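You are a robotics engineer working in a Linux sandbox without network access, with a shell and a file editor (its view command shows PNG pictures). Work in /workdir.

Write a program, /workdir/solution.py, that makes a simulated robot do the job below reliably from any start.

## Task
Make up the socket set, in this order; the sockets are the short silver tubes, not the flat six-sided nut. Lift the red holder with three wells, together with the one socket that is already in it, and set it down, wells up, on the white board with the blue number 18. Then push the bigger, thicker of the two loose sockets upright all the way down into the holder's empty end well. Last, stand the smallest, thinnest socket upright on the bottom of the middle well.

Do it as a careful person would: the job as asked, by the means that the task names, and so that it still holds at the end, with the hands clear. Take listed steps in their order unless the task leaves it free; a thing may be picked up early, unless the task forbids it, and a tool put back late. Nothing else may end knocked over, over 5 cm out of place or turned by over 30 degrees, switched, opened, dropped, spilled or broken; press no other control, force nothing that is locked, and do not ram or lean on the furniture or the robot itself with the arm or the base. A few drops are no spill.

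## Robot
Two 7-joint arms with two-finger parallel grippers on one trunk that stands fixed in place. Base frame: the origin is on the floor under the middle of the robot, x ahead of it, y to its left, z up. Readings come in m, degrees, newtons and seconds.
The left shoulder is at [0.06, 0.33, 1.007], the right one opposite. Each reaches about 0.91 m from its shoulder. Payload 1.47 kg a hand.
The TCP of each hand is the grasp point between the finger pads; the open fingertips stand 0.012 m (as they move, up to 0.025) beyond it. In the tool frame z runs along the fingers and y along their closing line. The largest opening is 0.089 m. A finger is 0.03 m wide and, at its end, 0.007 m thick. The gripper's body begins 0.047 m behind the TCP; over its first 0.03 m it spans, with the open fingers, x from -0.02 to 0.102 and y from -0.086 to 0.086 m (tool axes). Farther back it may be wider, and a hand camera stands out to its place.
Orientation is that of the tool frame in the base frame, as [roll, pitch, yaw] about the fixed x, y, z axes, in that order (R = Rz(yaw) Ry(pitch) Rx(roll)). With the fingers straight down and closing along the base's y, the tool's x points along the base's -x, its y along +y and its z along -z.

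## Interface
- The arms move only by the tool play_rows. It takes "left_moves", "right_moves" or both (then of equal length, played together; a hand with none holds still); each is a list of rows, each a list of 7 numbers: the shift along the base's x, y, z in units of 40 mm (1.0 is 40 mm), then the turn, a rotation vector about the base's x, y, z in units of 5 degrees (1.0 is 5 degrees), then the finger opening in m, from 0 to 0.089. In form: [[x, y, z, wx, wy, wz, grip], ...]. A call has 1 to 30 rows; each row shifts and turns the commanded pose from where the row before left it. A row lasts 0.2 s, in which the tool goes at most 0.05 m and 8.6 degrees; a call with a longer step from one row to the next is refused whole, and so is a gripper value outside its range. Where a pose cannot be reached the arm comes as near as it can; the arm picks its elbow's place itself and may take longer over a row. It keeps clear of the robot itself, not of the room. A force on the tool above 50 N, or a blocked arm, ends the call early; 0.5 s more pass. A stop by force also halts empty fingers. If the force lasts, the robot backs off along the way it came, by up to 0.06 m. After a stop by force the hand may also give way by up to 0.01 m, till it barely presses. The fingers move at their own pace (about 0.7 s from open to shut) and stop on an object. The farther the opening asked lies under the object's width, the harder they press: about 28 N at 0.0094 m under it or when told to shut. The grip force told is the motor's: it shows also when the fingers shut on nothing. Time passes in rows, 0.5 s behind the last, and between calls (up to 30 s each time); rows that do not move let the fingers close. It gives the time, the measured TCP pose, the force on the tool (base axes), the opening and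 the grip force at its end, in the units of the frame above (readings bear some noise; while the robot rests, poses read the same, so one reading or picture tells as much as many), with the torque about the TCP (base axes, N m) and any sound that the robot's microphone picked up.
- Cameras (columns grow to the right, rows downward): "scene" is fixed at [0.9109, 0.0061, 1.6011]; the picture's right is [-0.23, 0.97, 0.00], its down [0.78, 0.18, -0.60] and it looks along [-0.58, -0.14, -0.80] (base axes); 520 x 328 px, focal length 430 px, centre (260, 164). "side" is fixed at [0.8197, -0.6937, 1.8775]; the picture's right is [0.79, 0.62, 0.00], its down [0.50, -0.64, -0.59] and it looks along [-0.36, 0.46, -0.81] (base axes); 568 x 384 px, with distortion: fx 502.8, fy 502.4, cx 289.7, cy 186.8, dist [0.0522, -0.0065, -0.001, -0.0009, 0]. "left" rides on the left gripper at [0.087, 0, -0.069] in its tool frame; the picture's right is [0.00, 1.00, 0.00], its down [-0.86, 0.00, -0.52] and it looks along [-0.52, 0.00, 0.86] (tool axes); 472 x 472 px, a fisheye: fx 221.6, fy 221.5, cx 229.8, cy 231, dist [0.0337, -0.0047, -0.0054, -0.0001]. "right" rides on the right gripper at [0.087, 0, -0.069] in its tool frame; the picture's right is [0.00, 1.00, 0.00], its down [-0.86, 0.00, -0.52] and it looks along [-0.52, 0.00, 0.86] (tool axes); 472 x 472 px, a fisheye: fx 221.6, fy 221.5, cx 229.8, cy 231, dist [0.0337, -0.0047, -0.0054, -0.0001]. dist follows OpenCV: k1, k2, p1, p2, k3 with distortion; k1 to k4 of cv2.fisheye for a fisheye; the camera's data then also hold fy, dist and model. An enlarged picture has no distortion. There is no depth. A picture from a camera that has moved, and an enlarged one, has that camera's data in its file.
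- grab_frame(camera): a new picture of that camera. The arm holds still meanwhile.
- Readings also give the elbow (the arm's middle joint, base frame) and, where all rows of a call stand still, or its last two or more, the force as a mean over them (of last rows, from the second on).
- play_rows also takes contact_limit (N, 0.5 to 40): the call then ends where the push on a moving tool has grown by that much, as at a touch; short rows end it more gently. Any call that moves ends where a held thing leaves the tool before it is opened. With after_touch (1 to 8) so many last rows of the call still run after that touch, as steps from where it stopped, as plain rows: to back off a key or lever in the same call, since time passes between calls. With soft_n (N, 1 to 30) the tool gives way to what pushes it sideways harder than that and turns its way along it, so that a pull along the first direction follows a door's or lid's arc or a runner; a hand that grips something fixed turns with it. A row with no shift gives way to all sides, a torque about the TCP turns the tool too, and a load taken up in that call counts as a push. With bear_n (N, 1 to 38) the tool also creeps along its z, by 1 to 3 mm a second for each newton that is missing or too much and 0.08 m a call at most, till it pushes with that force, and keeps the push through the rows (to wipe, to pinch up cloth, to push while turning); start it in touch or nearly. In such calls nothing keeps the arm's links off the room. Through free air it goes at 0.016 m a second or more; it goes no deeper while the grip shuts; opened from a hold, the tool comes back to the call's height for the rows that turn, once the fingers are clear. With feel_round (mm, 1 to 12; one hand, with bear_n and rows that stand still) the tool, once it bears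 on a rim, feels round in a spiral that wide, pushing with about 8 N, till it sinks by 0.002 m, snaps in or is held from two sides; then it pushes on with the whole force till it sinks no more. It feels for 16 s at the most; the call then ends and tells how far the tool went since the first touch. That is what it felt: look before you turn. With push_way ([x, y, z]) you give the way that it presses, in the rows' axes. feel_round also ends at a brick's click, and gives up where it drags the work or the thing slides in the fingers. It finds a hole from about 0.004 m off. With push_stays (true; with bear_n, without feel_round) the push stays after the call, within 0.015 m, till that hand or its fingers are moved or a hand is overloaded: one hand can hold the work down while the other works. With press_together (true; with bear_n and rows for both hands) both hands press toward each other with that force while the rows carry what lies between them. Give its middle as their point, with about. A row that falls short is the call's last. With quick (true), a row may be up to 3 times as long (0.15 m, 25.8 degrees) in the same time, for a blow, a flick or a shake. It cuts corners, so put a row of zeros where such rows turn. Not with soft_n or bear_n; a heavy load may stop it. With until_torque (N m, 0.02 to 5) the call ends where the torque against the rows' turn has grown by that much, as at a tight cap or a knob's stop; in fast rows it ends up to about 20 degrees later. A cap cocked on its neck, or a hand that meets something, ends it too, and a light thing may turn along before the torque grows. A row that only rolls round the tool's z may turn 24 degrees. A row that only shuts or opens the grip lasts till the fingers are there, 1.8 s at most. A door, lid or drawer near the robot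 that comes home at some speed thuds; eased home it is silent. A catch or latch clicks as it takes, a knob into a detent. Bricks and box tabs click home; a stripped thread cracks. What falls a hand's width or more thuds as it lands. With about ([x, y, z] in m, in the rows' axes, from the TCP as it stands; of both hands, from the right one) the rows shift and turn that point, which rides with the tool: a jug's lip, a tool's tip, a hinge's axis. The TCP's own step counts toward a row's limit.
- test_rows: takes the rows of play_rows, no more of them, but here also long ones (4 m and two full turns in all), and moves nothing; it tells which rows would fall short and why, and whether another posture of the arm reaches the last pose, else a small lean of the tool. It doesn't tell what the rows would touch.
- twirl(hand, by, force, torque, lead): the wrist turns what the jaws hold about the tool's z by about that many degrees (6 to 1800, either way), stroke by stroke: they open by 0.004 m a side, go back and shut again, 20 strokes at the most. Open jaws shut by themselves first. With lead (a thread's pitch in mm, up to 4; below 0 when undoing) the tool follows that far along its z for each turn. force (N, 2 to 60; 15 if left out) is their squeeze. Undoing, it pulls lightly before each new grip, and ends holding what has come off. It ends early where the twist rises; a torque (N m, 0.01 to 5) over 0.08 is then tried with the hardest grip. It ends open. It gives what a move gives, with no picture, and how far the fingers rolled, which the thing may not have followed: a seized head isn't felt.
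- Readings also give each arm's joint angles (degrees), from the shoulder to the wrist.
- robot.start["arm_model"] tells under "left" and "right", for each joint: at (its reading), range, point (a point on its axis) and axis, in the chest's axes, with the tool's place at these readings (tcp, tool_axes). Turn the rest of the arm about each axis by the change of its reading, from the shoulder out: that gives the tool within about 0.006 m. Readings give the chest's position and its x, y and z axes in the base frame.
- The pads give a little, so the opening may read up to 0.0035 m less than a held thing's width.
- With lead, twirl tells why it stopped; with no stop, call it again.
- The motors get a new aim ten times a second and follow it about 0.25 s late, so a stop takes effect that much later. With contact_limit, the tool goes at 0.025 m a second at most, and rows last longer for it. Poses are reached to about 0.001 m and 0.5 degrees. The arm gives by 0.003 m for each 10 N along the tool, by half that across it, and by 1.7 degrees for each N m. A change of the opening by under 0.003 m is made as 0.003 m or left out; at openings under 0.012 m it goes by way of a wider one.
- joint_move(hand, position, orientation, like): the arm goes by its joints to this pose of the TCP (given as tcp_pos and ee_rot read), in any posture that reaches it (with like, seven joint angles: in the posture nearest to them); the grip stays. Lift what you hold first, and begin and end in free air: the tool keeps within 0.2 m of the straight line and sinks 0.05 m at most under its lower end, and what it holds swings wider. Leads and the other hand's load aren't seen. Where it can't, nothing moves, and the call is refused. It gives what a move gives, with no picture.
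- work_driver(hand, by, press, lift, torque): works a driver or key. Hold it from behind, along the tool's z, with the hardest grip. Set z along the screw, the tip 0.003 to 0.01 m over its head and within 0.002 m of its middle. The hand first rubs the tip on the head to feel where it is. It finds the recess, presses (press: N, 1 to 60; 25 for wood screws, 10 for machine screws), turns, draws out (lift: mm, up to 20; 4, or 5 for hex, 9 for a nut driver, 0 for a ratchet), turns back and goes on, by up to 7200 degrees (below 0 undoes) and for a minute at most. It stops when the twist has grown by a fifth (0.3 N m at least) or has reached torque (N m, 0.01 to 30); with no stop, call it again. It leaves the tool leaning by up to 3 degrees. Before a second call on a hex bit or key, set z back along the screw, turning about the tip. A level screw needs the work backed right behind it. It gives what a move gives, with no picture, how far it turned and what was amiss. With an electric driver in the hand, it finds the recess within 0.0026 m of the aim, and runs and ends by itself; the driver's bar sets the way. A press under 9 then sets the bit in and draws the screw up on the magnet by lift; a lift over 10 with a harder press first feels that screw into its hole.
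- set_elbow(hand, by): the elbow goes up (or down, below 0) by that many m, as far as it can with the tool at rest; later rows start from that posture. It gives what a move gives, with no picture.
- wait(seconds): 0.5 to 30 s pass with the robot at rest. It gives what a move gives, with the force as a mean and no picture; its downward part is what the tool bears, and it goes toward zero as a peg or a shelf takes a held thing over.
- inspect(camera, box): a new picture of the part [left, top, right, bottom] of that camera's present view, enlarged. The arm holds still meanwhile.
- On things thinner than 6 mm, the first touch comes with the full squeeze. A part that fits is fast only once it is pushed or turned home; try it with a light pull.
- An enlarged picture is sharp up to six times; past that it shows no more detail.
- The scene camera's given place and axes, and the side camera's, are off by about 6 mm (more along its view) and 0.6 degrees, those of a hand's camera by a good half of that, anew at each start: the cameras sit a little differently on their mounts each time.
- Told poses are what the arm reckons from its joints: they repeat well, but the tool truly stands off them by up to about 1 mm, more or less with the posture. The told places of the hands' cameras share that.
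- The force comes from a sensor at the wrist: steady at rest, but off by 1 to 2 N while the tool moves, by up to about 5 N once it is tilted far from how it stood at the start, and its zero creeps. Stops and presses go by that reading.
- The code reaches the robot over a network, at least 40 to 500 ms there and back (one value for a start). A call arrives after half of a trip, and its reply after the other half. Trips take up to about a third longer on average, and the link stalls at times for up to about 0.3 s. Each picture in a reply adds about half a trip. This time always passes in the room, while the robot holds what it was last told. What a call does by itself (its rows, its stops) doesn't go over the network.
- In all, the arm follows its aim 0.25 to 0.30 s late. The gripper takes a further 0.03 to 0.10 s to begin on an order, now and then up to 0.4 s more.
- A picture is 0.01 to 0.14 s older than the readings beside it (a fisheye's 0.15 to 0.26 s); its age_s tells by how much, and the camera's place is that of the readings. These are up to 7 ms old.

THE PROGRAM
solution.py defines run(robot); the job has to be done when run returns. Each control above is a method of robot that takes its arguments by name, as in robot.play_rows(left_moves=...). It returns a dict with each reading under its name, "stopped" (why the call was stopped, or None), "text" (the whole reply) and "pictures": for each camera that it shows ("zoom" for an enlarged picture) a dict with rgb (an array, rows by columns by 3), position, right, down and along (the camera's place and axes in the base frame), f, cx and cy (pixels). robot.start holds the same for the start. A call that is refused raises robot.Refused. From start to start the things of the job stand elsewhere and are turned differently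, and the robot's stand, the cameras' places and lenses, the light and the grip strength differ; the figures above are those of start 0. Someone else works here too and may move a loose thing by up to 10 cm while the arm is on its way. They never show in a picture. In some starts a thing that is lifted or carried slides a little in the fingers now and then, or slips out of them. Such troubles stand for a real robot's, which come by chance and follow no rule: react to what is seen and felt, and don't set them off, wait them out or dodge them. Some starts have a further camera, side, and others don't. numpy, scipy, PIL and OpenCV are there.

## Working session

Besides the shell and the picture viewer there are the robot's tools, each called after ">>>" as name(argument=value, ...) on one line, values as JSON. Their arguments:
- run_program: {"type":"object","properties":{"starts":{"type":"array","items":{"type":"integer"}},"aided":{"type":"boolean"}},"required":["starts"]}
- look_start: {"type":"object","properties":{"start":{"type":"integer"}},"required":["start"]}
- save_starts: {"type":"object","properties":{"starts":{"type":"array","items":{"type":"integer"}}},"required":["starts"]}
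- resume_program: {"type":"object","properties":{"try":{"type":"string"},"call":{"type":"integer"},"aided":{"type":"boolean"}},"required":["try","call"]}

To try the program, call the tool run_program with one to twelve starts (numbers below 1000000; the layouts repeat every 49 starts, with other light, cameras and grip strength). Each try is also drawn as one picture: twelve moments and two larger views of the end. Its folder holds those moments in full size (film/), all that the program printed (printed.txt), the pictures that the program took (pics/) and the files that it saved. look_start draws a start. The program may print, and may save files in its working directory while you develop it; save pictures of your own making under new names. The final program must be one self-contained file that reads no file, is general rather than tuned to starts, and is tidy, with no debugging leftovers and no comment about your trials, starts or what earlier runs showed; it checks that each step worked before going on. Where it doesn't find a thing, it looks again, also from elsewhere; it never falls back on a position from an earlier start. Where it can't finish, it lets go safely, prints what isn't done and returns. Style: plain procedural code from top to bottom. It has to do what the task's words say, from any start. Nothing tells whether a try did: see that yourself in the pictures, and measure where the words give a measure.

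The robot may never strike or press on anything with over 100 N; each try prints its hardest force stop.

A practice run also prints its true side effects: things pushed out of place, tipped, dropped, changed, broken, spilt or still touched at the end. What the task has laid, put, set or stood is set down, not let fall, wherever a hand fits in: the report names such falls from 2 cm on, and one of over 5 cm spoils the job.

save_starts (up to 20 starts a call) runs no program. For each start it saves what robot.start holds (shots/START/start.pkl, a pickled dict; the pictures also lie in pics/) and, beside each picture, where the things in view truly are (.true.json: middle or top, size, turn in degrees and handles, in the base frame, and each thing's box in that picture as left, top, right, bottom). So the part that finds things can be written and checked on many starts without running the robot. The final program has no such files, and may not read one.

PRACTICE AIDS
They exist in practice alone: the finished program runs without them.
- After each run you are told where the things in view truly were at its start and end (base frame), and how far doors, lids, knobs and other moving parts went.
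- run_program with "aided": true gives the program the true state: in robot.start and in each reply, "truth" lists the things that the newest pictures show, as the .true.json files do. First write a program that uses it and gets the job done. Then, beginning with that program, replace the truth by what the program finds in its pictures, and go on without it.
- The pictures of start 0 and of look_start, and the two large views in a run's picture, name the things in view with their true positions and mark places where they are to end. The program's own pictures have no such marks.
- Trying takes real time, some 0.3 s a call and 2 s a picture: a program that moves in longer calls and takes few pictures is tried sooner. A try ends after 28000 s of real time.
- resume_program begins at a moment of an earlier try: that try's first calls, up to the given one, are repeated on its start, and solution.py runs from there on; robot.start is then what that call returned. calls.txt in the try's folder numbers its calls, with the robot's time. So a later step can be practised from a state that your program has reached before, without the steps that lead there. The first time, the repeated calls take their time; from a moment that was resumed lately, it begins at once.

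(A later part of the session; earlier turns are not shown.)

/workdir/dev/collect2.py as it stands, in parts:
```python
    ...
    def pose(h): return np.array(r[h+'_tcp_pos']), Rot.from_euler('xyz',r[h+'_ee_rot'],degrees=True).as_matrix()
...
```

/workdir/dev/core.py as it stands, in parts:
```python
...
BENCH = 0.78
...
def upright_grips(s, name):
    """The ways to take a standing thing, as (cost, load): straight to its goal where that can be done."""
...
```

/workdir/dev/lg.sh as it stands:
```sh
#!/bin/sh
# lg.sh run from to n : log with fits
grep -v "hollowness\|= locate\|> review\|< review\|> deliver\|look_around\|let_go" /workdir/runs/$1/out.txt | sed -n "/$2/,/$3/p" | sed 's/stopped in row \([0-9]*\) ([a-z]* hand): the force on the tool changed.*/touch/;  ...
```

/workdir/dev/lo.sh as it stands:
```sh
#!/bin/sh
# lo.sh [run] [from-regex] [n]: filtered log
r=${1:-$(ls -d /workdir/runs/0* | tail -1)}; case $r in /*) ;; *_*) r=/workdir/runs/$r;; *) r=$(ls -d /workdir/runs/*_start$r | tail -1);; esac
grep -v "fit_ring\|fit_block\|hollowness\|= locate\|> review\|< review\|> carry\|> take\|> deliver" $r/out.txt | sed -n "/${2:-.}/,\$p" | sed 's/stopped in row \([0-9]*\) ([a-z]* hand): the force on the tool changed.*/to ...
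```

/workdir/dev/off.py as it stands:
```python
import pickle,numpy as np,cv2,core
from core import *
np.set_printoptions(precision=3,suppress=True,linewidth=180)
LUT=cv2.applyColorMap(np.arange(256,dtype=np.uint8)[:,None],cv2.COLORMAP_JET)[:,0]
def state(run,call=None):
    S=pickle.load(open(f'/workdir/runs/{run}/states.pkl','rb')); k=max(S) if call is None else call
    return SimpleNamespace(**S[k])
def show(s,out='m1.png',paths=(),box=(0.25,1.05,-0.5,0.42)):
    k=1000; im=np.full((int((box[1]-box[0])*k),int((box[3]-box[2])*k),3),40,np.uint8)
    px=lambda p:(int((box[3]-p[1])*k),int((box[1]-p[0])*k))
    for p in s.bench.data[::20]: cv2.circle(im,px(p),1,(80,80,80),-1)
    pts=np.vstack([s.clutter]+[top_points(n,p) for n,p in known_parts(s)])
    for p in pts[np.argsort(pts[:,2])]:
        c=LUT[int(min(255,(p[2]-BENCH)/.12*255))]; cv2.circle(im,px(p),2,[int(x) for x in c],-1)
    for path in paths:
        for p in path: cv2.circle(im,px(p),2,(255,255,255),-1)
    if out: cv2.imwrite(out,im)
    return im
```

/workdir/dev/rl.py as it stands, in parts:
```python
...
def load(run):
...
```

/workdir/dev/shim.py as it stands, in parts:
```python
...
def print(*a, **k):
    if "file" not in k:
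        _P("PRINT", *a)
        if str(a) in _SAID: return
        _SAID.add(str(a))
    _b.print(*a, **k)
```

```bash
cd /workdir; python dev/audit.py 026 | cut -c1-330; sh dev/lo.sh 026_start27 "fetch(holder)" 200 | grep "PRINT\|truth\|fit_tube\|choose" | cut -c1-150 | head -40
```

```text
026_start19 surveys 2 holder,r,-8,0>0,D big,r,40,0>0,D small,l,-20,0>0,D small,l,-20,2>2,D | ring smH199:0.0 biH108:0.25 sm131:0.39 | block ho198:0.41 ho79:0.44 ho91:0.44 | press ['0.854'] | j3 57 | rim 0 early [] unwound 0 nofollow 0
026_start22 surveys 1 holder,l,-16,15>15,D big,r,40,0>0,D small,r,-70,0>0,D | ring biH117:0.0 smH148:0.4 bi125:0.87 | block ho147:0.44 ho155:0.44 bo156:0.5 | press ['0.8539'] | j3 47 | rim 0 early [] unwound 0 nofollow 0
026_start24 surveys 1 holder,r,8,0>0,D big,r,50,0>0,D small,r,0,0>0,D | ring biH109:0.21 smH139:0.33 bi146:0.91 | block ho92:0.44 ho117:0.44 ho138:0.44 | press ['0.8537'] | j3 40 | rim 0 early [] unwound 0 nofollow 0
026_start26 surveys 1 holder,l,-24,22>22,D big,r,80,0>0,D small,r,40,20>20,R small,r,10,0>0,D | ring biH115:0.0 smH144:0.0 smH165:0.0 | block ho164:0.44 ho172:0.44 ho82:0.47 | press ['0.8536'] | j3 49 | rim 0 early [] unwound 0 nofollow 0
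026_start27 surveys 4 holder,r,-4,0>0,D big,r,40,0>0,D big,r,10,0>0,D big,r,92,50>-40,R big,r,91,50>-40,R big,r,30,0>0,D small,r,20,0>0,D | ring smH369:0.0 biH338:0.29 smH369:0.89 | block ho92:0.44 ho337:0.44 ho368:0.44 | press ['0.8539'] | j3 122 | rim 0 early [] unwound 2 nofollow 0
026_start28 surveys 1 holder,l,40,0>0,D big,r,40,0>0,D small,r,0,2>2,D | ring biH118:0.0 smH148:0.0 bi155:0.82 | block ho147:0.38 bo99:0.41 bo92:0.47 | press ['0.854'] | j3 61 | rim 0 early [] unwound 1 nofollow 0
026_start29 surveys 1 holder,r,4,8>8,D big,r,50,0>0,D small,r,20,5>5,D | ring biH112:0.24 smH143:0.39 biH112:0.94 | block ho142:0.41 ho150:0.44 ho77:0.5 | press ['0.8541'] | j3 87 | rim 0 early [] unwound 2 nofollow 0
 128.6 = choose -> <holder right -4 0>0 D> 
 188.5 truth ('socket holder', 0.04) ([0.543, -0.315, 0.828], 90.0, 0)
 188.5 truth ('socket', 0.025) ([0.503, -0.315, 0.84], 90.0, 0)
 198.6 truth ('socket holder', 0.04) ([0.541, -0.314, 0.8], 90.0, 0)
 198.6 truth ('socket', 0.025) ([0.501, -0.313, 0.812], 90.0, 0)
 206.6 = choose -> <big right 40 0>0 D> 
 223.0 PRINT Trouble: stopped in row 13 (right hand): the held thing left the tool
 239.7 truth ('socket', 0.026) ([0.488, -0.113, 0.797], -18.0, 0)
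 289.9 = choose -> <big right 10 0>0 D> 
 329.0 PRINT Trouble: stopped in row 8 (right hand): the held thing left the tool
 345.7 truth ('socket', 0.026) ([0.512, -0.166, 0.793], -88.0, 90)
 428.2 = fit_tube(pics, big, [0.5071 -0.1639 0.7950]) -> (0.3949, [0.5119 -0.1655 0.7919], [0.0266 -0.9996 0.0029]) [1.2s]
 428.2 = choose -> <big right 92 50>-40 R> 
 451.2 PRINT Trouble: stopped in row 9 (right hand): the held thing left the tool
 470.7 truth ('socket', 0.026) ([0.528, -0.174, 0.793], -90.0, 90)
 553.5 = fit_tube(pics, big, [0.5259 -0.1762 0.7950]) -> (0.386, [0.5283 -0.1742 0.7916], [0.0193 -0.9998 -0.0086]) [1.3s]
 553.5 = choose -> <big right 91 50>-40 R> 
 593.5 = choose -> <big right 30 0>0 D> 
 601.1 truth ('socket', 0.026) ([0.502, -0.079, 0.797], -150.0, 0)
 617.6 truth ('socket', 0.026) ([0.579, -0.314, 0.84], -149.0, 0)
 633.2 truth ('socket holder', 0.04) ([0.54, -0.313, 0.8], 90.0, 0)
 633.2 truth ('socket', 0.026) ([0.58, -0.313, 0.813], -149.0, 0)
 633.2 truth ('socket', 0.025) ([0.5, -0.313, 0.812], 90.0, 0)
 654.6 = choose -> <small right 20 0>0 D> 
 659.3 truth ('socket holder', 0.04) ([0.54, -0.314, 0.8], 90.0, 0)
 659.3 truth ('socket', 0.026) ([0.58, -0.314, 0.812], -149.0, 0)
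 674.9 truth ('socket', 0.018) ([0.537, -0.313, 0.825], 180.0, 3)
 686.8 truth ('socket', 0.018) ([0.54, -0.314, 0.813], 180.0, 0)
 694.6 PRINT The socket set is made up.
```

>>> run_program(starts=[30,31,32,33,34,3,8], aided=true)

```text
start 30: the program ran to its end; ended at 388 s after 182 calls; force stops 0; side effects: none; picture: runs/027_start30/film.png
truly, at the start (base frame, m): socket holder middle [0.638, 0.248, 0.788], turned 97.0 degrees; number board middle [0.503, -0.325, 0.786], turned 109.0 degrees; socket middle [0.517, -0.084, 0.797], turned 36.0 degrees; near socket well top [0.678, 0.253, 0.783], turned 97.0 degrees; socket middle [0.718, 0.08, 0.797], turned 171.0 degrees; middle socket well top [0.638, 0.248, 0.783], turned 97.0 degrees; socket middle [0.598, 0.243, 0.8], turned 97.0 degrees
truly, at the end (base frame, m): socket holder middle [0.506, -0.323, 0.8], turned 28.0 degrees; number board middle [0.503, -0.325, 0.786], turned 109.0 degrees; socket middle [0.525, -0.359, 0.812], turned 123.0 degrees; near socket well top [0.525, -0.359, 0.795], turned 28.0 degrees; socket middle [0.505, -0.321, 0.813], turned 34.0 degrees; middle socket well top [0.506, -0.323, 0.795], turned 28.0 degrees
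truly, parts that move: crane pump lever turns from 0 (shut) to 40 (open) degrees: -0 at the start, -0 to -0 on the way, -0 at the end; battery tester contact arm turns from 0 (shut) to 100 (open) degrees: 100 at the start, 100 to 100 on the way, 100 at the end; battery tester test button slides from 0 (shut) to 5 (open) mm: -0 at the start, -0 to -0 on the way, -0 at the end; bearing packer lid turns from 0 (shut) to 100 (open) degrees: -0 at the start, -0 to -0 on the way, -0 at the end
The socket set is made up.

start 31: the program ran to its end; ended at 616 s after 349 calls; force stops 0; side effects: none; picture: runs/027_start31/film.png
truly, at the start (base frame, m): socket holder middle [0.697, 0.181, 0.788], turned 60.0 degrees; number board middle [0.547, -0.391, 0.786], turned 9.0 degrees; socket middle [0.511, 0.058, 0.797], turned 28.0 degrees; near socket well top [0.732, 0.161, 0.783], turned 60.0 degrees; socket middle [0.71, -0.232, 0.797], turned 47.0 degrees; middle socket well top [0.697, 0.181, 0.783], turned 60.0 degrees; socket middle [0.662, 0.201, 0.8], turned 60.0 degrees
truly, at the end (base frame, m): socket holder middle [0.553, -0.39, 0.8], turned 91.0 degrees; number board middle [0.547, -0.391, 0.786], turned 9.0 degrees; socket middle [0.593, -0.389, 0.812], turned -10.0 degrees; near socket well top [0.593, -0.389, 0.795], turned 91.0 degrees; socket middle [0.553, -0.39, 0.813], turned 45.0 degrees; middle socket well top [0.553, -0.39, 0.795], turned 91.0 degrees; socket middle [0.515, -0.392, 0.813], turned 73.0 degrees
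truly, parts that move: crane pump lever turns from 0 (shut) to 40 (open) degrees: -0 at the start, -0 to -0 on the way, -0 at the end; battery tester contact arm turns from 0 (shut) to 100 (open) degrees: 100 at the start, 100 to 100 on the way, 100 at the end; battery tester test button slides from 0 (shut) to 5 (open) mm: -0 at the start, -0 to -0 on the way, -0 at the end; bearing packer lid turns from 0 (shut) to 100 (open) degrees: -0 at the start, -0 to -0 on the way, -0 at the end
Trouble: stopped in row 6 (left hand): the held thing left the tool
Trouble: stopped in row 6 (right hand): the held thing left the tool
The socket set is made up.

start 32: the program ran to its end; ended at 299 s after 151 calls; force stops 0; side effects: none; picture: runs/027_start32/film.png
truly, at the start (base frame, m): socket holder middle [0.694, 0.125, 0.788], turned -9.0 degrees; number board middle [0.577, -0.364, 0.786], turned -91.0 degrees; socket middle [0.433, 0.065, 0.797], turned -94.0 degrees; near socket well top [0.687, 0.085, 0.783], turned -9.0 degrees; socket middle [0.751, -0.163, 0.797], turned -96.0 degrees; middle socket well top [0.694, 0.125, 0.783], turned -9.0 degrees; coiled vacuum hose middle [0.489, 0.706, 0.69], turned -78.0 degrees; nut middle [0.71, -0.13, 0.786], turned -90.0 degrees; crane boom middle [0.795, 0.763, 1.135], slid to -0.0 (shut 0.0, open 0.09); bolt middle [0.737, -0.308, 0.787], turned 160.0 degrees; torch battery middle [0.79, -0.21, 0.81], turned -90.0 degrees; bolt middle [0.737, -0.353, 0.787], turned 160.0 degrees; torch battery middle [0.79, -0.27, 0.81], turned -90.0 degrees; new spark plug middle [0.81, -0.075, 0.829], turned -90.0 degrees
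truly, at the end (base frame, m): socket holder middle [0.576, -0.36, 0.8], turned -88.0 degrees; number board middle [0.577, -0.364, 0.786], turned -91.0 degrees; socket middle [0.536, -0.361, 0.812], turned -141.0 degrees; near socket well top [0.536, -0.361, 0.795], turned -88.0 degrees; socket middle [0.576, -0.36, 0.813], turned -36.0 degrees; middle socket well top [0.576, -0.36, 0.795], turned -88.0 degrees
truly, parts that move: crane boom slides from 0 (shut) to 90 (open) mm: -0 at the start, -0 to -0 on the way, -0 at the end; crane pump lever turns from 0 (shut) to 40 (open) degrees: -0 at the start, -0 to -0 on the way, -0 at the end; battery tester contact arm turns from 0 (shut) to 100 (open) degrees: 100 at the start, 100 to 100 on the way, 100 at the end; battery tester test button slides from 0 (shut) to 5 (open) mm: -0 at the start, -0 to -0 on the way, -0 at the end; bearing packer lid turns from 0 (shut) to 100 (open) degrees: -0 at the start, -0 to -0 on the way, -0 at the end
The socket set is made up.

start 33: the program ran to its end; ended at 564 s after 276 calls; force stops 0; side effects: none; picture: runs/027_start33/film.png
truly, at the start (base frame, m): socket holder middle [0.625, 0.073, 0.788], turned -129.0 degrees; number board middle [0.567, -0.245, 0.786], turned -173.0 degrees; socket middle [0.572, -0.052, 0.797], turned 143.0 degrees; near socket well top [0.594, 0.098, 0.783], turned -129.0 degrees; socket middle [0.713, -0.115, 0.797], turned -82.0 degrees; middle socket well top [0.625, 0.073, 0.783], turned -129.0 degrees; socket middle [0.656, 0.047, 0.8], turned -129.0 degrees; nut middle [0.71, -0.18, 0.786], turned -90.0 degrees; bolt middle [0.737, -0.358, 0.787], turned 160.0 degrees; torch battery middle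 [0.79, -0.26, 0.81], turned -90.0 degrees
truly, at the end (base frame, m): socket holder middle [0.569, -0.247, 0.8], turned -75.0 degrees; number board middle [0.567, -0.245, 0.786], turned -173.0 degrees; socket middle [0.53, -0.257, 0.812], turned 43.0 degrees; near socket well top [0.53, -0.257, 0.795], turned -75.0 degrees; socket middle [0.569, -0.246, 0.813], turned -76.0 degrees; middle socket well top [0.569, -0.247, 0.795], turned -75.0 degrees
truly, parts that move: crane pump lever turns from 0 (shut) to 40 (open) degrees: -0 at the start, -0 to -0 on the way, -0 at the end; battery tester contact arm turns from 0 (shut) to 100 (open) degrees: 100 at the start, 100 to 100 on the way, 100 at the end; battery tester test button slides from 0 (shut) to 5 (open) mm: -0 at the start, -0 to -0 on the way, -0 at the end
Trouble: stopped in row 14 (right hand): the held thing left the tool
The socket set is made up.

start 34: the program ran to its end; ended at 624 s after 323 calls; force stops 0; side effects: none; picture: runs/027_start34/film.png
truly, at the start (base frame, m): socket holder middle [0.447, 0.188, 0.788], turned -178.0 degrees; number board middle [0.487, -0.216, 0.786], turned 155.0 degrees; socket middle [0.55, 0.003, 0.797], turned 97.0 degrees; near socket well top [0.446, 0.228, 0.783], turned -178.0 degrees; socket middle [0.647, 0.131, 0.797], turned -3.0 degrees; middle socket well top [0.447, 0.188, 0.783], turned -178.0 degrees; socket middle [0.448, 0.148, 0.8], turned -178.0 degrees; nut middle [0.66, -0.13, 0.786], turned -90.0 degrees
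truly, at the end (base frame, m): socket holder middle [0.488, -0.213, 0.8], turned 104.0 degrees; number board middle [0.487, -0.216, 0.786], turned 155.0 degrees; socket middle [0.527, -0.203, 0.812], turned -42.0 degrees; near socket well top [0.527, -0.203, 0.795], turned 104.0 degrees; socket middle [0.488, -0.213, 0.813], turned 151.0 degrees; middle socket well top [0.488, -0.213, 0.795], turned 104.0 degrees; crane boom middle [0.745, 0.763, 1.135], slid to -0.0 (shut 0.0, open 0.09)
truly, parts that move: crane pump lever turns from 0 (shut) to 40 (open) degrees: -0 at the start, -0 to -0 on the way, -0 at the end; battery tester contact arm turns from 0 (shut) to 100 (open) degrees: 100 at the start, 100 to 100 on the way, 100 at the end; crane boom slides from 0 (shut) to 90 (open) mm: -0 at the start, -0 to -0 on the way, -0 at the end; battery tester test button slides from 0 (shut) to 5 (open) mm: -0 at the start, -0 to -0 on the way, -0 at the end
Trouble: stopped in row 10 (left hand): the held thing left the tool
Trouble: stopped in row 17 (left hand): the held thing left the tool
The socket set is made up.

start 3: the program ran to its end; ended at 604 s after 258 calls; force stops 0; side effects: none; picture: runs/027_start3/film.png
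truly, at the start (base frame, m): socket holder middle [0.443, 0.144, 0.788], turned 26.0 degrees; number board middle [0.548, -0.124, 0.786], turned -98.0 degrees; socket middle [0.607, 0.026, 0.797], turned -63.0 degrees; near socket well top [0.461, 0.108, 0.783], turned 26.0 degrees; socket middle [0.633, 0.123, 0.797], turned -5.0 degrees; middle socket well top [0.443, 0.144, 0.783], turned 26.0 degrees; nut middle [0.66, -0.13, 0.786], turned -90.0 degrees; socket middle [0.425, 0.18, 0.8], turned 26.0 degrees; new spark plug middle [0.76, -0.075, 0.829], turned -90.0 degrees; torch battery middle [0.74, -0.21, 0.81], turned -90.0 degrees; bolt middle [0.687, -0.308, 0.787], turned 160.0 degrees; torch battery middle [0.74, -0.27, 0.81], turned -90.0 degrees; old spark plug middle [0.76, 0.015, 0.829], turned -90.0 degrees; cylinder head middle [0.76, -0.03, 0.799], turned -90.0 degrees; bolt middle [0.687, -0.353, 0.787], turned 160.0 degrees
truly, at the end (base frame, m): socket holder middle [0.549, -0.122, 0.8], turned 45.0 degrees; number board middle [0.548, -0.124, 0.786], turned -98.0 degrees; socket middle [0.578, -0.15, 0.813], turned 0.0 degrees; near socket well top [0.578, -0.15, 0.795], turned 45.0 degrees; socket middle [0.549, -0.122, 0.813], turned -31.0 degrees; middle socket well top [0.549, -0.122, 0.795], turned 45.0 degrees; crane boom middle [0.745, 0.763, 1.135], slid to -0.0 (shut 0.0, open 0.09)
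truly, parts that move: crane pump lever turns from 0 (shut) to 40 (open) degrees: -0 at the start, -0 to -0 on the way, -0 at the end; battery tester contact arm turns from 0 (shut) to 100 (open) degrees: 100 at the start, 100 to 100 on the way, 100 at the end; crane boom slides from 0 (shut) to 90 (open) mm: -0 at the start, -0 to -0 on the way, -0 at the end; battery tester test button slides from 0 (shut) to 5 (open) mm: -0 at the start, -0 to -0 on the way, -0 at the end
Trouble: stopped in row 9 (right hand): the held thing left the tool
The socket set is made up.

start 8: the program ran to its end; ended at 441 s after 220 calls; force stops 0; side effects: none; picture: runs/027_start8/film.png
truly, at the start (base frame, m): socket holder middle [0.446, 0.26, 0.788], turned 88.0 degrees; number board middle [0.461, -0.291, 0.786], turned -39.0 degrees; socket middle [0.391, 0.117, 0.797], turned 76.0 degrees; near socket well top [0.486, 0.258, 0.783], turned 88.0 degrees; socket middle [0.595, 0.158, 0.797], turned -98.0 degrees; middle socket well top [0.446, 0.26, 0.783], turned 88.0 degrees; socket middle [0.406, 0.261, 0.8], turned 88.0 degrees; nut middle [0.61, -0.08, 0.786], turned -90.0 degrees; crane pump lever middle [0.59, 0.463, 0.635], turned to -0.0 degrees (shut 0.0, open 40.0); new spark plug middle [0.71, -0.025, 0.829], turned -90.0 degrees; torch battery middle [0.69, -0.16, 0.81], turned -90.0 degrees; bolt middle [0.637, -0.258, 0.787], turned 160.0 degrees; old spark plug middle [0.71, 0.065, 0.829], turned -90.0 degrees; torch battery middle [0.69, -0.22, 0.81], turned -90.0 degrees
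truly, at the end (base frame, m): socket holder middle [0.46, -0.291, 0.8], turned 91.0 degrees; number board middle [0.461, -0.291, 0.786], turned -39.0 degrees; socket middle [0.5, -0.29, 0.812], turned 42.0 degrees; near socket well top [0.5, -0.29, 0.795], turned 91.0 degrees; socket middle [0.459, -0.291, 0.813], turned -136.0 degrees; middle socket well top [0.46, -0.291, 0.795], turned 91.0 degrees; crane boom middle [0.695, 0.813, 1.135], slid to -0.0 (shut 0.0, open 0.09); socket middle [0.42, -0.292, 0.812], turned 92.0 degrees
truly, parts that move: crane pump lever turns from 0 (shut) to 40 (open) degrees: -0 at the start, -0 to -0 on the way, -0 at the end; battery tester contact arm turns from 0 (shut) to 100 (open) degrees: 100 at the start, 100 to 100 on the way, 100 at the end; battery tester test button slides from 0 (shut) to 5 (open) mm: -0 at the start, -0 to -0 on the way, -0 at the end; crane boom slides from 0 (shut) to 90 (open) mm: -0 at the start, -0 to -0 on the way, -0 at the end; bearing packer lid turns from 0 (shut) to 100 (open) degrees: -0 at the start, -0 to -0 on the way, -0 at the end
Trouble: stopped in row 8 (right hand): the held thing left the tool
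The socket set is made up.
```

```bash
cd /workdir; python dev/audit.py 027 | cut -c1-300; for r in 31 8 3; do echo == $r; sh dev/lo.sh 027_start$r "fetch(holder)" 300 | grep "PRINT\|fit_tube\|choose\|> survey\|False" | cut -c1-140; done; awk 'length>120{print FILENAME": "FNR": "length}' dev/core.py; python - <<'E'
import ast,re
src=open('/workdir/dev/core.py').read(); t=ast.parse(src)
names=[n.name for n in t.body if isinstance(n,ast.FunctionDef)]
for n in t.body:
    if isinstance(n,(ast.Import,ast.ImportFrom)): names+=[a.asname or a.name for a in n.names]
    if isinstance(n,ast.Assign): names+=[x.id for tg in n.targets for x in ast.walk(tg) if isinstance(x,ast.Name)]
print([n for n in names if len(re.findall(r'\b'+n+r'\b',src))<2])
for f in [n for n in ast.walk(t) if isinstance(n,ast.FunctionDef)]:
    st={x.id for x in ast.walk(f) if isinstance(x,ast.Name) and isinstance(x.ctx,ast.Store)}|{a.arg for a in f.args.args}
    ld={x.id for x in ast.walk(f) if isinstance(x,ast.Name) and isinstance(x.ctx,ast.Load)}
    if st-ld-{'_'}: print(f.name,st-ld-{'_'})
E
```

```text
027_start3 surveys 2 holder,l,-64,0>0,D big,r,40,0>0,D big,l,-10,60>-30,R big,r,40,0>0,D small,l,-20,0>0,D | ring biH212:0.0 smH247:0.5 bi221:0.86 | block ho82:0.41 ho94:0.44 ho246:0.44 | press ['0.8539'] | j3 125 | rim 0 early [] unwound 1 nofollow 0
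027_start8 surveys 2 holder,r,0,0>0,D big,r,50,0>0,D big,r,50,0>0,D small,r,40,5>5,D | ring biH178:0.28 smH209:0.44 bi216:0.93 | block ho208:0.25 ho78:0.44 ho81:0.44 | press ['0.854'] | j3 122 | rim 0 early [] unwound 1 nofollow 0
027_start30 surveys 1 holder,l,8,25>25,D big,r,30,0>0,D small,l,-20,2>2,R small,r,30,0>0,D | ring smH147:0.0 biH115:0.44 smH171:0.46 | block bo89:0.5 ho82:0.5 ho114:0.5 | press ['0.8537'] | j3 57 | rim 0 early [] unwound 0 nofollow 0
027_start31 surveys 4 holder,l,-28,30>30,D holder,r,-12,30>30,D big,r,40,0>0,D big,r,50,0>0,D small,r,10,0>0,D small,r,10,0>0,D | ring biH242:0.0 bi172:0.31 smH338:0.38 | block bo156:0.34 ho241:0.44 ho337:0.44 | press ['0.8536'] | j3 128 | rim 0 early [] unwound 1 nofollow 0
027_start32 surveys 1 holder,r,80,25>25,D big,r,50,0>0,D small,r,-60,2>2,D | ring biH110:0.27 smH140:0.33 biH110:0.91 | block ho139:0.44 ho147:0.44 ho109:0.5 | press ['0.8534'] | j3 132 | rim 0 early [] unwound 1 nofollow 0
027_start33 surveys 3 holder,r,-40,0>0,D big,r,30,0>0,D big,r,40,0>0,D big,r,100,0>0,D small,r,0,0>0,D | ring biH235:0.0 bi101:0.14 smH265:0.29 | block ho264:0.34 ho234:0.5 ho272:0.5 | press ['0.8541'] | j3 49 | rim 0 early [] unwound 0 nofollow 0
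027_start34 surveys 3 holder,r,92,0>0,D big,l,-30,0>0,D big,l,-40,0>0,D small,l,-20,0>0,D small,r,-86,-40>50,R small,r,40,0>0,D | ring smH287:0.0 biH177:0.3 smH309:0.39 | block ho316:0.19 ho191:0.44 ho308:0.44 | press ['0.8527'] | j3 156 | rim 0 early [] unwound 1 nofollow 0
== 31
 170.1 = choose -> <holder left -28 30>30 D> 
 185.7 PRINT Trouble: stopped in row 6 (left hand): the held thing left the tool
 194.2 > survey()
 246.9 = choose -> <holder right -12 30>30 D> 
 297.1 = choose -> <big right 40 0>0 D> 
 310.9 > survey()
 378.2 = choose -> <big right 50 0>0 D> 
 464.1 = choose -> <small right 10 0>0 D> 
 480.6 PRINT Trouble: stopped in row 6 (right hand): the held thing left the tool
 483.8 > survey()
 546.0 = choose -> <small right 10 0>0 D> 
 615.6 PRINT The socket set is made up.
== 8
 136.9 = choose -> <holder right 0 0>0 D> 
 210.1 = choose -> <big right 50 0>0 D> 
 230.5 PRINT Trouble: stopped in row 8 (right hand): the held thing left the tool
 233.9 > survey()
 302.8 = choose -> <big right 50 0>0 D> 
 390.2 = choose -> <small right 40 5>5 D> 
 441.3 PRINT The socket set is made up.
== 3
 199.4 = choose -> <holder left -64 0>0 D> 
 253.4 = choose -> <big right 40 0>0 D> 
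 273.1 PRINT Trouble: stopped in row 9 (right hand): the held thing left the tool
 276.7 > survey()
 412.9 = fit_tube(pics, big, [0.5590 0.0078 0.7985]) -> (0.3833, [0.5647 0.0074 0.7935], [-0.9847 0.1744 -0.0017]) [2.2s]
 412.9 = choose -> <big left -10 60>-30 R> 
 471.1 = choose -> <big right 40 0>0 D> 
 552.9 = choose -> <small left -20 0>0 D> 
 603.4 PRINT The socket set is made up.
dev/core.py: 40: 126
dev/core.py: 171: 121
dev/core.py: 488: 122
dev/core.py: 818: 122
dev/core.py: 1003: 123
dev/core.py: 1087: 122
dev/core.py: 1096: 124
dev/core.py: 1103: 121
dev/core.py: 1136: 121
dev/core.py: 1152: 125
dev/core.py: 1417: 121
dev/core.py: 1423: 123
['run']
```

```bash
cd /workdir; sh dev/lg.sh 027_start34 "pic308" XXX 24 | grep -v fit_ring | cut -c1-170; cd dev; cat > t5.py <<'E'
from off import *
import time
s=state('026_start26',sorted(pickle.load(open('/workdir/runs/026_start26/states.pkl','rb')))[1])
print(s.place['holder'],s.place['board'],s.bench)
for x,y in ((.70,.2),(.74,.16),(.78,.16),(.82,.16),(.78,.24)):
    row=[]
    for yaw in range(0,180,15):
        s.place['holder']=np.array([x,y,BENCH,yaw]); t=time.time()
        g=upright_grips(s,'holder')
        row.append(f"{g[0][1].hand[0]}{g[0][1].pose[4]:.0f}{'D' if g[0][1].direct else 'R'}" if g else '--')
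    print(x,y,row,round(time.time()-t,1),flush=True)
E
python t5.py
```

```text
 601.6 = fit_block(pic308, holder, [0.4869 -0.2139 0.7920 14.3]) -> ([0.4879 -0.2136 0.7920 14.3], 0.4375) 
 601.6 > insert(14.33)
 601.6 truth ('socket', 0.018) ([0.487, -0.213, 0.84], 151.0, 0)
 601.6 held middle [0.4875 -0.2135 0.8401]
 608.4 #311 right 4 [0.488, -0.2135, 0.8372] F [-0.1, 0.1, 0.4] w 0.0189 touch
 612.7 < insert -> True 
 612.7 STEP after call 314 ['big', 'seated', 'small']
 614.1 truth ('socket', 0.018) ([0.488, -0.213, 0.813], 151.0, 0)
 614.1 = fit_block(pic316, holder, [0.4879 -0.2136 0.7920 14.3]) -> ([0.4879 -0.2135 0.7920 14.4], 0.1875) 
 614.1 > look_again(right, holder, [0.4879 -0.2136 0.7920 14.3])
 614.1 < look_again -> [0.4919 -0.2116 0.7920 16.0] 
 614.1 STEP after call 317 ['big', 'seated', 'small']
 616.4 = fit_block(pic319, holder, [0.4919 -0.2116 0.7920 16.0]) -> ([0.4879 -0.2136 0.7920 14.4], 0.4375) 
 616.4 = check_wells() -> True 
 616.4 = fit_block(pic320, board, [0.4910 -0.2151 0.7800 335.0]) -> ([0.4874 -0.2152 0.7800 335.2], 0.5312) 
 624.1 PRINT The socket set is made up.
[  0.818   0.162   0.78  336.   ] [ 0.588 -0.112  0.78  96.   ] [[ 0.419 -0.421]
 [ 1.026  0.276]]
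0.7 0.2 ['l0D', 'l2D', 'l0D', 'l0D', 'l0D', 'l0D', 'l0D', 'l0D', 'l0D', 'l0D', 'l0D', 'l18D'] 0.8
0.74 0.16 ['l0D', 'l0D', 'l0D', 'l2D', 'l0D', 'l0D', 'l0D', 'l0D', 'l0D', 'l2D', 'l0D', 'l2D'] 0.8
0.78 0.16 ['l8D', 'l8D', 'l8D', 'l10D', 'l22D', 'r48R', 'l45R', 'l15D', 'l10D', 'l10D', 'l10D', 'l10D'] 0.7
0.82 0.16 ['l15D', 'l18D', 'l20D', 'l28D', 'r48R', '--', '--', 'l50R', 'l25D', 'l20D', 'l18D', 'l25D'] 0.5
0.78 0.24 ['--', '--', 'l20D', 'l18D', 'l8D', '--', '--', 'l15D', 'l12D', '--', '--', '--'] 0.1
```

```bash
cd /workdir; awk 'length>120{print FNR": "$0}' dev/core.py; grep -n "#" dev/core.py | grep -v "# ------" | cut -c1-150
```

```text
40: MAP = np.stack(np.meshgrid(0.1 + 0.004 * np.arange(260), -0.68 + 0.004 * np.arange(300), [BENCH], indexing="ij"), -1)[:, :, 0]
171:     return np.append(0, np.cumsum(np.maximum(np.linalg.norm(legs[:, :3], axis=1) / step, abs(legs[:, 3:]).sum(1) / 7.5)))
488:     return tuple(np.round((points[..., :2] - MAP[0, 0, :2]) / 0.004).astype(int).clip(0, np.subtract(MAP.shape[:2], 1)).T)
818:         bumps.append((max(inner - around / 2), np.array([*low[gap < 0.022, :2].mean(0), np.median(low[gap < 0.022, 2])])))
1003:     spots = level_grid([0.54, -0.02], (0.2, 0.28), 0.02, BENCH + RING[load.name][1] if load.lies else BENCH).reshape(-1, 3)
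1087:             load = new_load(name, hand, tilt=tilt, skew=place[3] - heading, foot=fingertip(WIDTH[name]) * UP - tip @ turn,
1096:                 choices += [(cost + end[0], SimpleNamespace(**dict(vars(load), direct=True))) for end in goals(s, load)[:1]]
1103:     tips = level_grid([0, 0], (0.0161, 0.0161), 0.002, 0.0).reshape(-1, 3)[:, [0, 2, 1]]     # from the middle, tool axes
1136:                 load = new_load(name, hand, pose=pose, tilt=tilt + swing, foot=(foot - pose[:3]) @ axes(pose), lies=lies,
1152:         approach = [at_height(load.hand, here, max(here[2], TRAVEL_Z)), at_height(load.hand, load.pose, TRAVEL_Z), load.pose]
1417:     return s.placed and holder is not None and board is not None and holder[2] > BENCH and distance(holder, board) < 0.02
1423:     return (over.all() or not over.any()) and min(distance(s.place["holder"], point) for point in SHOULDER.values()) < 0.68
17:# The bench and the parts
20:WELL = {"seated": -0.04, "small": 0.0, "big": 0.04}     # along the holder, from its middle
25:NUMBER_OFFSET = 0.052                                   # the blue digits, along the board
27:# The robot
34:TILT_RANGE = (-40, 60)                                  # beyond these the camera or the wrist meets the bench
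35:MOST_STRETCH = 0.645                                    # from shoulder to wrist
39:        (0.63, 0.05), (0.67, -0.025), (0.72, 0.03), (0.76, -0.01), (0.79, 0.04)]      # uneven, unlike the bench's slots
42:RING_SEEN = 0.6                                         # the least share of a socket's rim that counts as found
222:    way = -UP - 0.2 * along(bearing(hand, point)) * (force > 10)     # a hard push bends the arm outward
366:        weight *= (ahead > 0.53) * np.select([slope < 0.12, slope < 0.7], [1, 0.1])   # fingers and body
392:    for order, radius in enumerate(RING[name], 1):      # the bore is darker; the outside may be either
445:    mix = np.array([[0.58, 0.58, 0.58], [1.8, -1.8, 0], [0.9, 0.9, -1.8]], np.float32)   # stresses colour
622:    for sign, taper in ((-1, 0.9), (1, 1.0)):           # the closed end is narrower
654:        order = np.argsort(-scores)                     # one guess a cell, so that a shadow cannot crowd out the rest
928:    boxes = np.array([[-0.015, 0.015, y + 0.008, tip - 0.04, tip],             # x from, to; y to; z from, to
993:        if name != "holder":                            # jaws across the holder, camera over its longer part
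1077:    if name == "holder":                                # corner height of the fingers, shift along it, cost
1103:    tips = level_grid([0, 0], (0.0161, 0.0161), 0.002, 0.0).reshape(-1, 3)[:, [0, 2, 1]]     # from the middle, tool axes
1124:        swings = []                                     # the swing, whether it lies after that, the cost
```

```bash
cd /workdir; awk 'length>120 {print FILENAME": "FNR": "length}' dev/core.py; wc dev/core.py
```

```text
dev/core.py: 40: 126
dev/core.py: 171: 121
dev/core.py: 488: 122
dev/core.py: 818: 122
dev/core.py: 1003: 123
dev/core.py: 1087: 122
dev/core.py: 1096: 124
dev/core.py: 1103: 121
dev/core.py: 1136: 121
dev/core.py: 1152: 125
dev/core.py: 1417: 121
dev/core.py: 1423: 123
 1510  9177 70412 dev/core.py
```

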